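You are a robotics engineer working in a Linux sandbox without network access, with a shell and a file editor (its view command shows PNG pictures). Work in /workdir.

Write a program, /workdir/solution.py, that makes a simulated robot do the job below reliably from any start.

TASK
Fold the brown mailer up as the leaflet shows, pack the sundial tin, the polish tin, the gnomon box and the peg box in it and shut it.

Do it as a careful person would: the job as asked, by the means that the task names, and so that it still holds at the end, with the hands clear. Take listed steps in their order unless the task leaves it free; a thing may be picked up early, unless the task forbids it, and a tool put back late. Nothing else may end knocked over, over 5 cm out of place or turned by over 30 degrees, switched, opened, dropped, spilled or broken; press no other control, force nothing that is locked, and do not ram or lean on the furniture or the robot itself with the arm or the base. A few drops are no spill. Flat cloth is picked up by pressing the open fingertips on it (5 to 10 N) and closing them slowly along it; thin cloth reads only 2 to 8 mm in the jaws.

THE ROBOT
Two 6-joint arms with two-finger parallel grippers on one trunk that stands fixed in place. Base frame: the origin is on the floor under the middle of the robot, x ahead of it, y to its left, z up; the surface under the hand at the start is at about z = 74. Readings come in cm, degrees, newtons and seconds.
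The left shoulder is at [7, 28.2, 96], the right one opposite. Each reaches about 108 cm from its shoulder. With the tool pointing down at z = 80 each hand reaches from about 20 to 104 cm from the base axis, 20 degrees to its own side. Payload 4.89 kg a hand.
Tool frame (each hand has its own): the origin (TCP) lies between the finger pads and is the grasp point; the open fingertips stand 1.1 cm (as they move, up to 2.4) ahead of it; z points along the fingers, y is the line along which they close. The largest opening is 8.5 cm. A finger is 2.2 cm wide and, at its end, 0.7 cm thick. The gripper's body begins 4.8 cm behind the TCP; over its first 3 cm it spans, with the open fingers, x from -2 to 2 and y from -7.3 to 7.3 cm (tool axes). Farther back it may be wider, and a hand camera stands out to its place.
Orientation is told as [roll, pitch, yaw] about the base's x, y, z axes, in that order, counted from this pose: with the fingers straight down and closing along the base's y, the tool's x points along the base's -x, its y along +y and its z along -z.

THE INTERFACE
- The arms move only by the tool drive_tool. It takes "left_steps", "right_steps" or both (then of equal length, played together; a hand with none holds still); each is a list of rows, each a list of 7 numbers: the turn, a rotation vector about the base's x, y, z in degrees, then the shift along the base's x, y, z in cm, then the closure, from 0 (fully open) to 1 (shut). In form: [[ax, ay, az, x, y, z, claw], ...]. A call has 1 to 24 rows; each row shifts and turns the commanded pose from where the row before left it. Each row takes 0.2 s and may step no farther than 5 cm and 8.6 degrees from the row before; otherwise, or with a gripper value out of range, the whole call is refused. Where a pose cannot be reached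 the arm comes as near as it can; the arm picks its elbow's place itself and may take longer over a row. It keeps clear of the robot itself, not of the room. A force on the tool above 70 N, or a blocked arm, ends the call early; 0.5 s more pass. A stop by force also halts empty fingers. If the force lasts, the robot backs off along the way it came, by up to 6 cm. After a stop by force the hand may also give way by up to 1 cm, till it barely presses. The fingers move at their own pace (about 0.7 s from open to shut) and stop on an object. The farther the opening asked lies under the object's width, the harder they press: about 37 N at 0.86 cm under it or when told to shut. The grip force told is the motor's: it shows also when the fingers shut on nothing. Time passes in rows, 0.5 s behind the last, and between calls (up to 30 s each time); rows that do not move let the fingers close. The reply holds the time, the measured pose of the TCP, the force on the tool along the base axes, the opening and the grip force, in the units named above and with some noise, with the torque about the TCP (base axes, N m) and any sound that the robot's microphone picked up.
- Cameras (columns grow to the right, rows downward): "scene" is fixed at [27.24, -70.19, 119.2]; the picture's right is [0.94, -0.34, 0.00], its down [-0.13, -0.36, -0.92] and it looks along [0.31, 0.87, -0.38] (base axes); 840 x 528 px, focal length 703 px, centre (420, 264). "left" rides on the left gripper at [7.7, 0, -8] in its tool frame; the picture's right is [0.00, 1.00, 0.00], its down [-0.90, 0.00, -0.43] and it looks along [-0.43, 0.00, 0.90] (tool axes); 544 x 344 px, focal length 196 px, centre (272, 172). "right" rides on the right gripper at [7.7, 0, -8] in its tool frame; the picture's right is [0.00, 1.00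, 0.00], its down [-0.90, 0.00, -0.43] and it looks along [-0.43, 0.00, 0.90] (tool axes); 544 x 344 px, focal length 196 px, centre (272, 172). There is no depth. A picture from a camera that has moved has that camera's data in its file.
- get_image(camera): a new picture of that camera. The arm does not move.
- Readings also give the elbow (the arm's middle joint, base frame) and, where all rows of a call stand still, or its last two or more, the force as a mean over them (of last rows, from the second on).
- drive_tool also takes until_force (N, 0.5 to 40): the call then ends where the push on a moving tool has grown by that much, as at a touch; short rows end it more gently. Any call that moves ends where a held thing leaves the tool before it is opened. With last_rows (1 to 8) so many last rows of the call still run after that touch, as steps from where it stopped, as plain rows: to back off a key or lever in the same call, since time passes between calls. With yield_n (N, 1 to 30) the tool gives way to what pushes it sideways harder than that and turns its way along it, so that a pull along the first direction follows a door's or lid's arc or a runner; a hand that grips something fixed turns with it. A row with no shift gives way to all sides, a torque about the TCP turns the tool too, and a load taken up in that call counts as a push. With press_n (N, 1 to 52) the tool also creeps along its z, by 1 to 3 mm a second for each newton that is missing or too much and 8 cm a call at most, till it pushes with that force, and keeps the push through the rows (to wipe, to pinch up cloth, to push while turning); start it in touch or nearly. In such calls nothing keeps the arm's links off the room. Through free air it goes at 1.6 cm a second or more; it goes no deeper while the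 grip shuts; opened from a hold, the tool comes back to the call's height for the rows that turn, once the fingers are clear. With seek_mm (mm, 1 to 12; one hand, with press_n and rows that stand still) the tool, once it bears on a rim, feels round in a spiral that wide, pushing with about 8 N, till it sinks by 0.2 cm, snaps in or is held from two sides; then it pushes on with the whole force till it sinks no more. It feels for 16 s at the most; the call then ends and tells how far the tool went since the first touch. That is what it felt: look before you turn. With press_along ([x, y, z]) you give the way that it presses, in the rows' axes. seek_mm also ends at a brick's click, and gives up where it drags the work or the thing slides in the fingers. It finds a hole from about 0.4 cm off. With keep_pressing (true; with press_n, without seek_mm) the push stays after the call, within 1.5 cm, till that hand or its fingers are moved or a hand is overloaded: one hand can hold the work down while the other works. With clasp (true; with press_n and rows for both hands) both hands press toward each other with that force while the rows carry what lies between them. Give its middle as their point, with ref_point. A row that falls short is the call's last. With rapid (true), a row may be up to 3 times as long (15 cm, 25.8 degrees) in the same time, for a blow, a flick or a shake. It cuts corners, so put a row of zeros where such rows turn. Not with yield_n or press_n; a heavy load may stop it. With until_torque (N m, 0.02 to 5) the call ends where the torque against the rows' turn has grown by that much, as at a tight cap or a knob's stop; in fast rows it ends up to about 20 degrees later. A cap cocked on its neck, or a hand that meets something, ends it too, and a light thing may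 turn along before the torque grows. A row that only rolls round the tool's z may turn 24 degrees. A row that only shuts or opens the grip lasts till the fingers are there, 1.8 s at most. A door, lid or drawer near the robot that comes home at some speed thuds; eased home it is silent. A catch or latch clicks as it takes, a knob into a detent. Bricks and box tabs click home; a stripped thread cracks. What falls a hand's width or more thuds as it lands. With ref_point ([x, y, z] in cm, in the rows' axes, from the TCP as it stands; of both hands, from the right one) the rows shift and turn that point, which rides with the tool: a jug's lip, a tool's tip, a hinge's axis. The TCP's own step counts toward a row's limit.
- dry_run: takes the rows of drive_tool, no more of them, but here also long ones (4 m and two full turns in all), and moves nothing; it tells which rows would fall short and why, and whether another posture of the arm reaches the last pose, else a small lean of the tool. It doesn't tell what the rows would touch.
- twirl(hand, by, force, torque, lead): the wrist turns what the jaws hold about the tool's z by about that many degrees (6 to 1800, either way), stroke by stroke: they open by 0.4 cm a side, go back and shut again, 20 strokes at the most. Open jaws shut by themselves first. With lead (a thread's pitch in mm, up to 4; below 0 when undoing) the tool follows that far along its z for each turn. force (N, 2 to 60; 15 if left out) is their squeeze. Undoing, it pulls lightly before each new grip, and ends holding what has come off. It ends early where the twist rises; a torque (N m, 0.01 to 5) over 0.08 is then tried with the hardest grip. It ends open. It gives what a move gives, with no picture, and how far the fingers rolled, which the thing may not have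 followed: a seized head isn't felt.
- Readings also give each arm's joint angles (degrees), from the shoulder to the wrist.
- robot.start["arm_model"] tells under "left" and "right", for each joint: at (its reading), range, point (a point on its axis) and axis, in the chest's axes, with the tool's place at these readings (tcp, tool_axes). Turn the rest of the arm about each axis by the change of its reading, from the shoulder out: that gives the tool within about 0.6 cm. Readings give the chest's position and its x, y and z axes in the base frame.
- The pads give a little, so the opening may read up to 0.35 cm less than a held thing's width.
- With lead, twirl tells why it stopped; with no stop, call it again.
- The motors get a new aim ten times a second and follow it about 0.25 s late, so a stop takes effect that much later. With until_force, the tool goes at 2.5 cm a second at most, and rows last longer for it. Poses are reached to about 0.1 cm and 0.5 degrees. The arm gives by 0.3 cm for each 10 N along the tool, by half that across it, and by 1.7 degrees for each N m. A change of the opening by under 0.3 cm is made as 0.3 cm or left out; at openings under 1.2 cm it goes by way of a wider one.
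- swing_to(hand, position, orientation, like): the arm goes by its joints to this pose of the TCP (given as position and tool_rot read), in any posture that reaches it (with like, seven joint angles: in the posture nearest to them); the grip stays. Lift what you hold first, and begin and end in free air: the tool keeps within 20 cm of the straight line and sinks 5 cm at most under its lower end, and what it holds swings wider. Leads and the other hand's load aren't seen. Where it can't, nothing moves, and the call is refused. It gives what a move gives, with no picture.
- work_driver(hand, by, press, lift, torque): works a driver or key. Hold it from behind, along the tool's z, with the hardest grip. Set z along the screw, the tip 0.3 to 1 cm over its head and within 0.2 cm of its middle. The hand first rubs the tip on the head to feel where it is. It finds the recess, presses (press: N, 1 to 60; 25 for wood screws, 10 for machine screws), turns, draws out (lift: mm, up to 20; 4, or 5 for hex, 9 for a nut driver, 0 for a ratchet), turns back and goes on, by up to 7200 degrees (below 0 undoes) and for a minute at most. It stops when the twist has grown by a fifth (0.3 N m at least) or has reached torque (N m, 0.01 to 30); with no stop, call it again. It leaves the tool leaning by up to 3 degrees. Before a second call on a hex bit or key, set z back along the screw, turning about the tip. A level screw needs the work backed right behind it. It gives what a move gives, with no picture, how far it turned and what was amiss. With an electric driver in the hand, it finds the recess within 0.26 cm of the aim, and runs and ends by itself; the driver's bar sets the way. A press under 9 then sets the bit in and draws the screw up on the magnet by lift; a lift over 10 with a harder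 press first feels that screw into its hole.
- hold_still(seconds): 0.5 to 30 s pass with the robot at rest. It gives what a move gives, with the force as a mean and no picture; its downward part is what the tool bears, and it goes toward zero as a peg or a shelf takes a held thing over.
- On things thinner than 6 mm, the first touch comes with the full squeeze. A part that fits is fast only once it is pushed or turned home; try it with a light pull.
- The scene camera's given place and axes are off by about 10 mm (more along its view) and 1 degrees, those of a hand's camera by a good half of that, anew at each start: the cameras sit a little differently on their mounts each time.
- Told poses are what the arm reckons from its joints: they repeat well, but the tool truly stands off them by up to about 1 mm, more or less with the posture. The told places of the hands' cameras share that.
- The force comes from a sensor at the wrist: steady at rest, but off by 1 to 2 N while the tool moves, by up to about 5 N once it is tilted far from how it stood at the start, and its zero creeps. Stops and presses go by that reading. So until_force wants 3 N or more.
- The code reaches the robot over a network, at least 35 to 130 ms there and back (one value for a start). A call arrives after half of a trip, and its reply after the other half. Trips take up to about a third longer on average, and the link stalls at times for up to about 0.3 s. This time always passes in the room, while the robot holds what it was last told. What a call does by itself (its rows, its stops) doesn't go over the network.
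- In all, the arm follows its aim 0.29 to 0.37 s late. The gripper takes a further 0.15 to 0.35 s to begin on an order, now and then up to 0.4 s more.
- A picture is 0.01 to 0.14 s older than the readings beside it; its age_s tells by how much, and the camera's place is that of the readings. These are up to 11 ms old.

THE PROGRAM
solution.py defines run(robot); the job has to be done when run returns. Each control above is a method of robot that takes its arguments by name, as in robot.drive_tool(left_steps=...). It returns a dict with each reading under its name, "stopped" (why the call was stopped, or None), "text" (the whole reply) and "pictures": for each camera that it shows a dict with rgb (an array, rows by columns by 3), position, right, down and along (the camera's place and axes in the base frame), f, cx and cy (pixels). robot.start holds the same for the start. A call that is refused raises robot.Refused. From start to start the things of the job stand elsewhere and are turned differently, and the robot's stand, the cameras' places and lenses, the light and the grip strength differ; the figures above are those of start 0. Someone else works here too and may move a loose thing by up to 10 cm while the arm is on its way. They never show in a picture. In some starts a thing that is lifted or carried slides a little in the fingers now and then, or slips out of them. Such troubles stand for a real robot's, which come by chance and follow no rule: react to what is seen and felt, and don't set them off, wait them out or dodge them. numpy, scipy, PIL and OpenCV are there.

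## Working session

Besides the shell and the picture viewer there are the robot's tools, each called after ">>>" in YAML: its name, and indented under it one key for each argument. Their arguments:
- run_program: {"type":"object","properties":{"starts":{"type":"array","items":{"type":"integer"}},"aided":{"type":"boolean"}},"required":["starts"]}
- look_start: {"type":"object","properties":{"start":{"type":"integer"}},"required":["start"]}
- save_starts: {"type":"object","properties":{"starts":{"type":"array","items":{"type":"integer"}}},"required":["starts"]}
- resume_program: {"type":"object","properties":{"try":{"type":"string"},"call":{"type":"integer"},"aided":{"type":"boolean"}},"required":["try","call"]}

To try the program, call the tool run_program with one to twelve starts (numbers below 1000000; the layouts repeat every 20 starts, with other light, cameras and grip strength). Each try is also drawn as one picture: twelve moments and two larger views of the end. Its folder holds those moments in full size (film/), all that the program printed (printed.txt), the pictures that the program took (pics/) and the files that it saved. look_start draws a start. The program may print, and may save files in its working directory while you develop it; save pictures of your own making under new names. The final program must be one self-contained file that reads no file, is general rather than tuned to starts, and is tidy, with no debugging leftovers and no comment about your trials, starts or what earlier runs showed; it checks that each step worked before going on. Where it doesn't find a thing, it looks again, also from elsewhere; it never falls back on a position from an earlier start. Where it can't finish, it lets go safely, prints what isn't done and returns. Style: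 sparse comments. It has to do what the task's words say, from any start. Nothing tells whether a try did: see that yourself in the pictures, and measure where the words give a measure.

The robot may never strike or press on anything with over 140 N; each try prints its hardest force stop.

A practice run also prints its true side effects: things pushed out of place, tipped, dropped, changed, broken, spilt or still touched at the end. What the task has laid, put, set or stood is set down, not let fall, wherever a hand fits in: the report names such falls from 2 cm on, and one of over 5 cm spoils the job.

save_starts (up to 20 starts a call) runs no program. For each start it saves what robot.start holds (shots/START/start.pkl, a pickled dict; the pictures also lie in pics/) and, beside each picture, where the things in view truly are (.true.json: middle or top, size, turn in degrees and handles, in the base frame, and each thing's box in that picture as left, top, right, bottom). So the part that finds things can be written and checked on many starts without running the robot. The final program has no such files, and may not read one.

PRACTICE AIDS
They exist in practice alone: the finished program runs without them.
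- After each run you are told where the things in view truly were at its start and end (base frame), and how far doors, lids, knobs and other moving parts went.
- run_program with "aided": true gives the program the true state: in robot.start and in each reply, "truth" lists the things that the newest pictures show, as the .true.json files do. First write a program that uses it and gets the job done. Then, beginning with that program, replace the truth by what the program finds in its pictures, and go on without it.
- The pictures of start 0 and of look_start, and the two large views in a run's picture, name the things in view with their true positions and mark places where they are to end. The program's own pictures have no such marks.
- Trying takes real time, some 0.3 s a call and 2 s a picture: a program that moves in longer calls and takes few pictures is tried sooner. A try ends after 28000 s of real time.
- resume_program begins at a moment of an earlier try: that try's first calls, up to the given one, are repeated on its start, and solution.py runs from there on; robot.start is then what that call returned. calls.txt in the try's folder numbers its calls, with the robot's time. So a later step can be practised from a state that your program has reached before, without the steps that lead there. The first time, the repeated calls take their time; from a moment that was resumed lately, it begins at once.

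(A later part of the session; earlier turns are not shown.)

View /workdir/m.png

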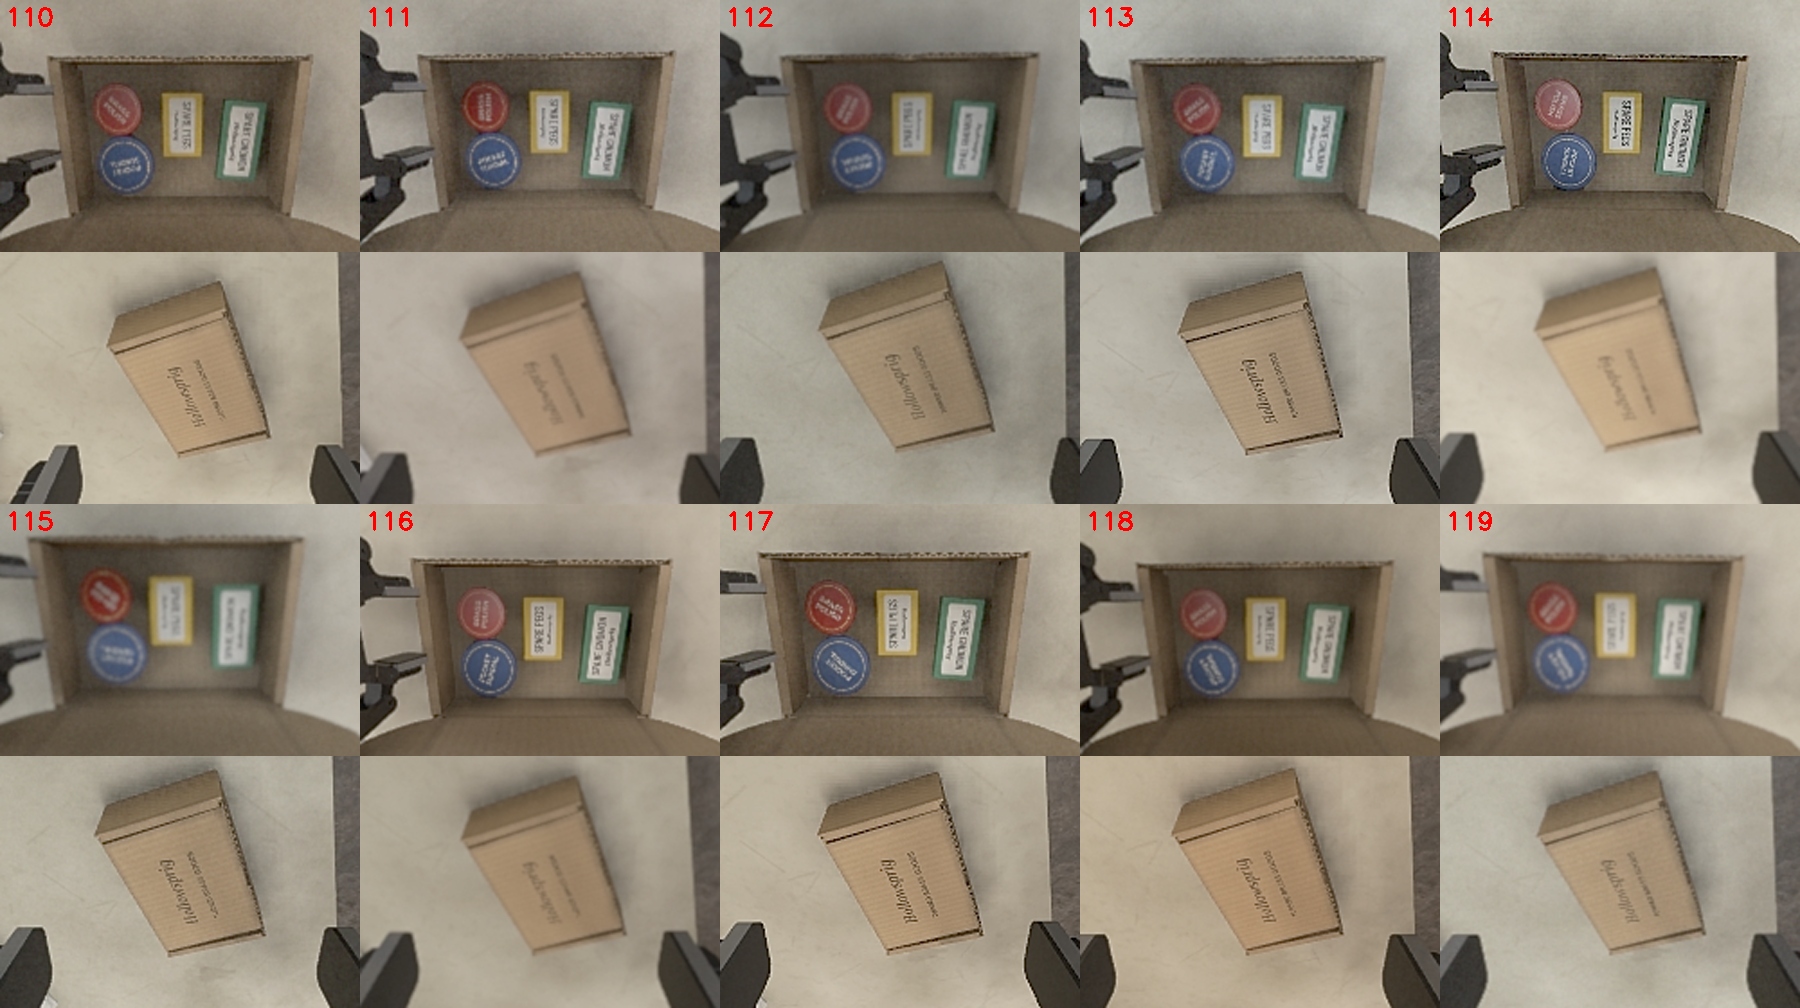

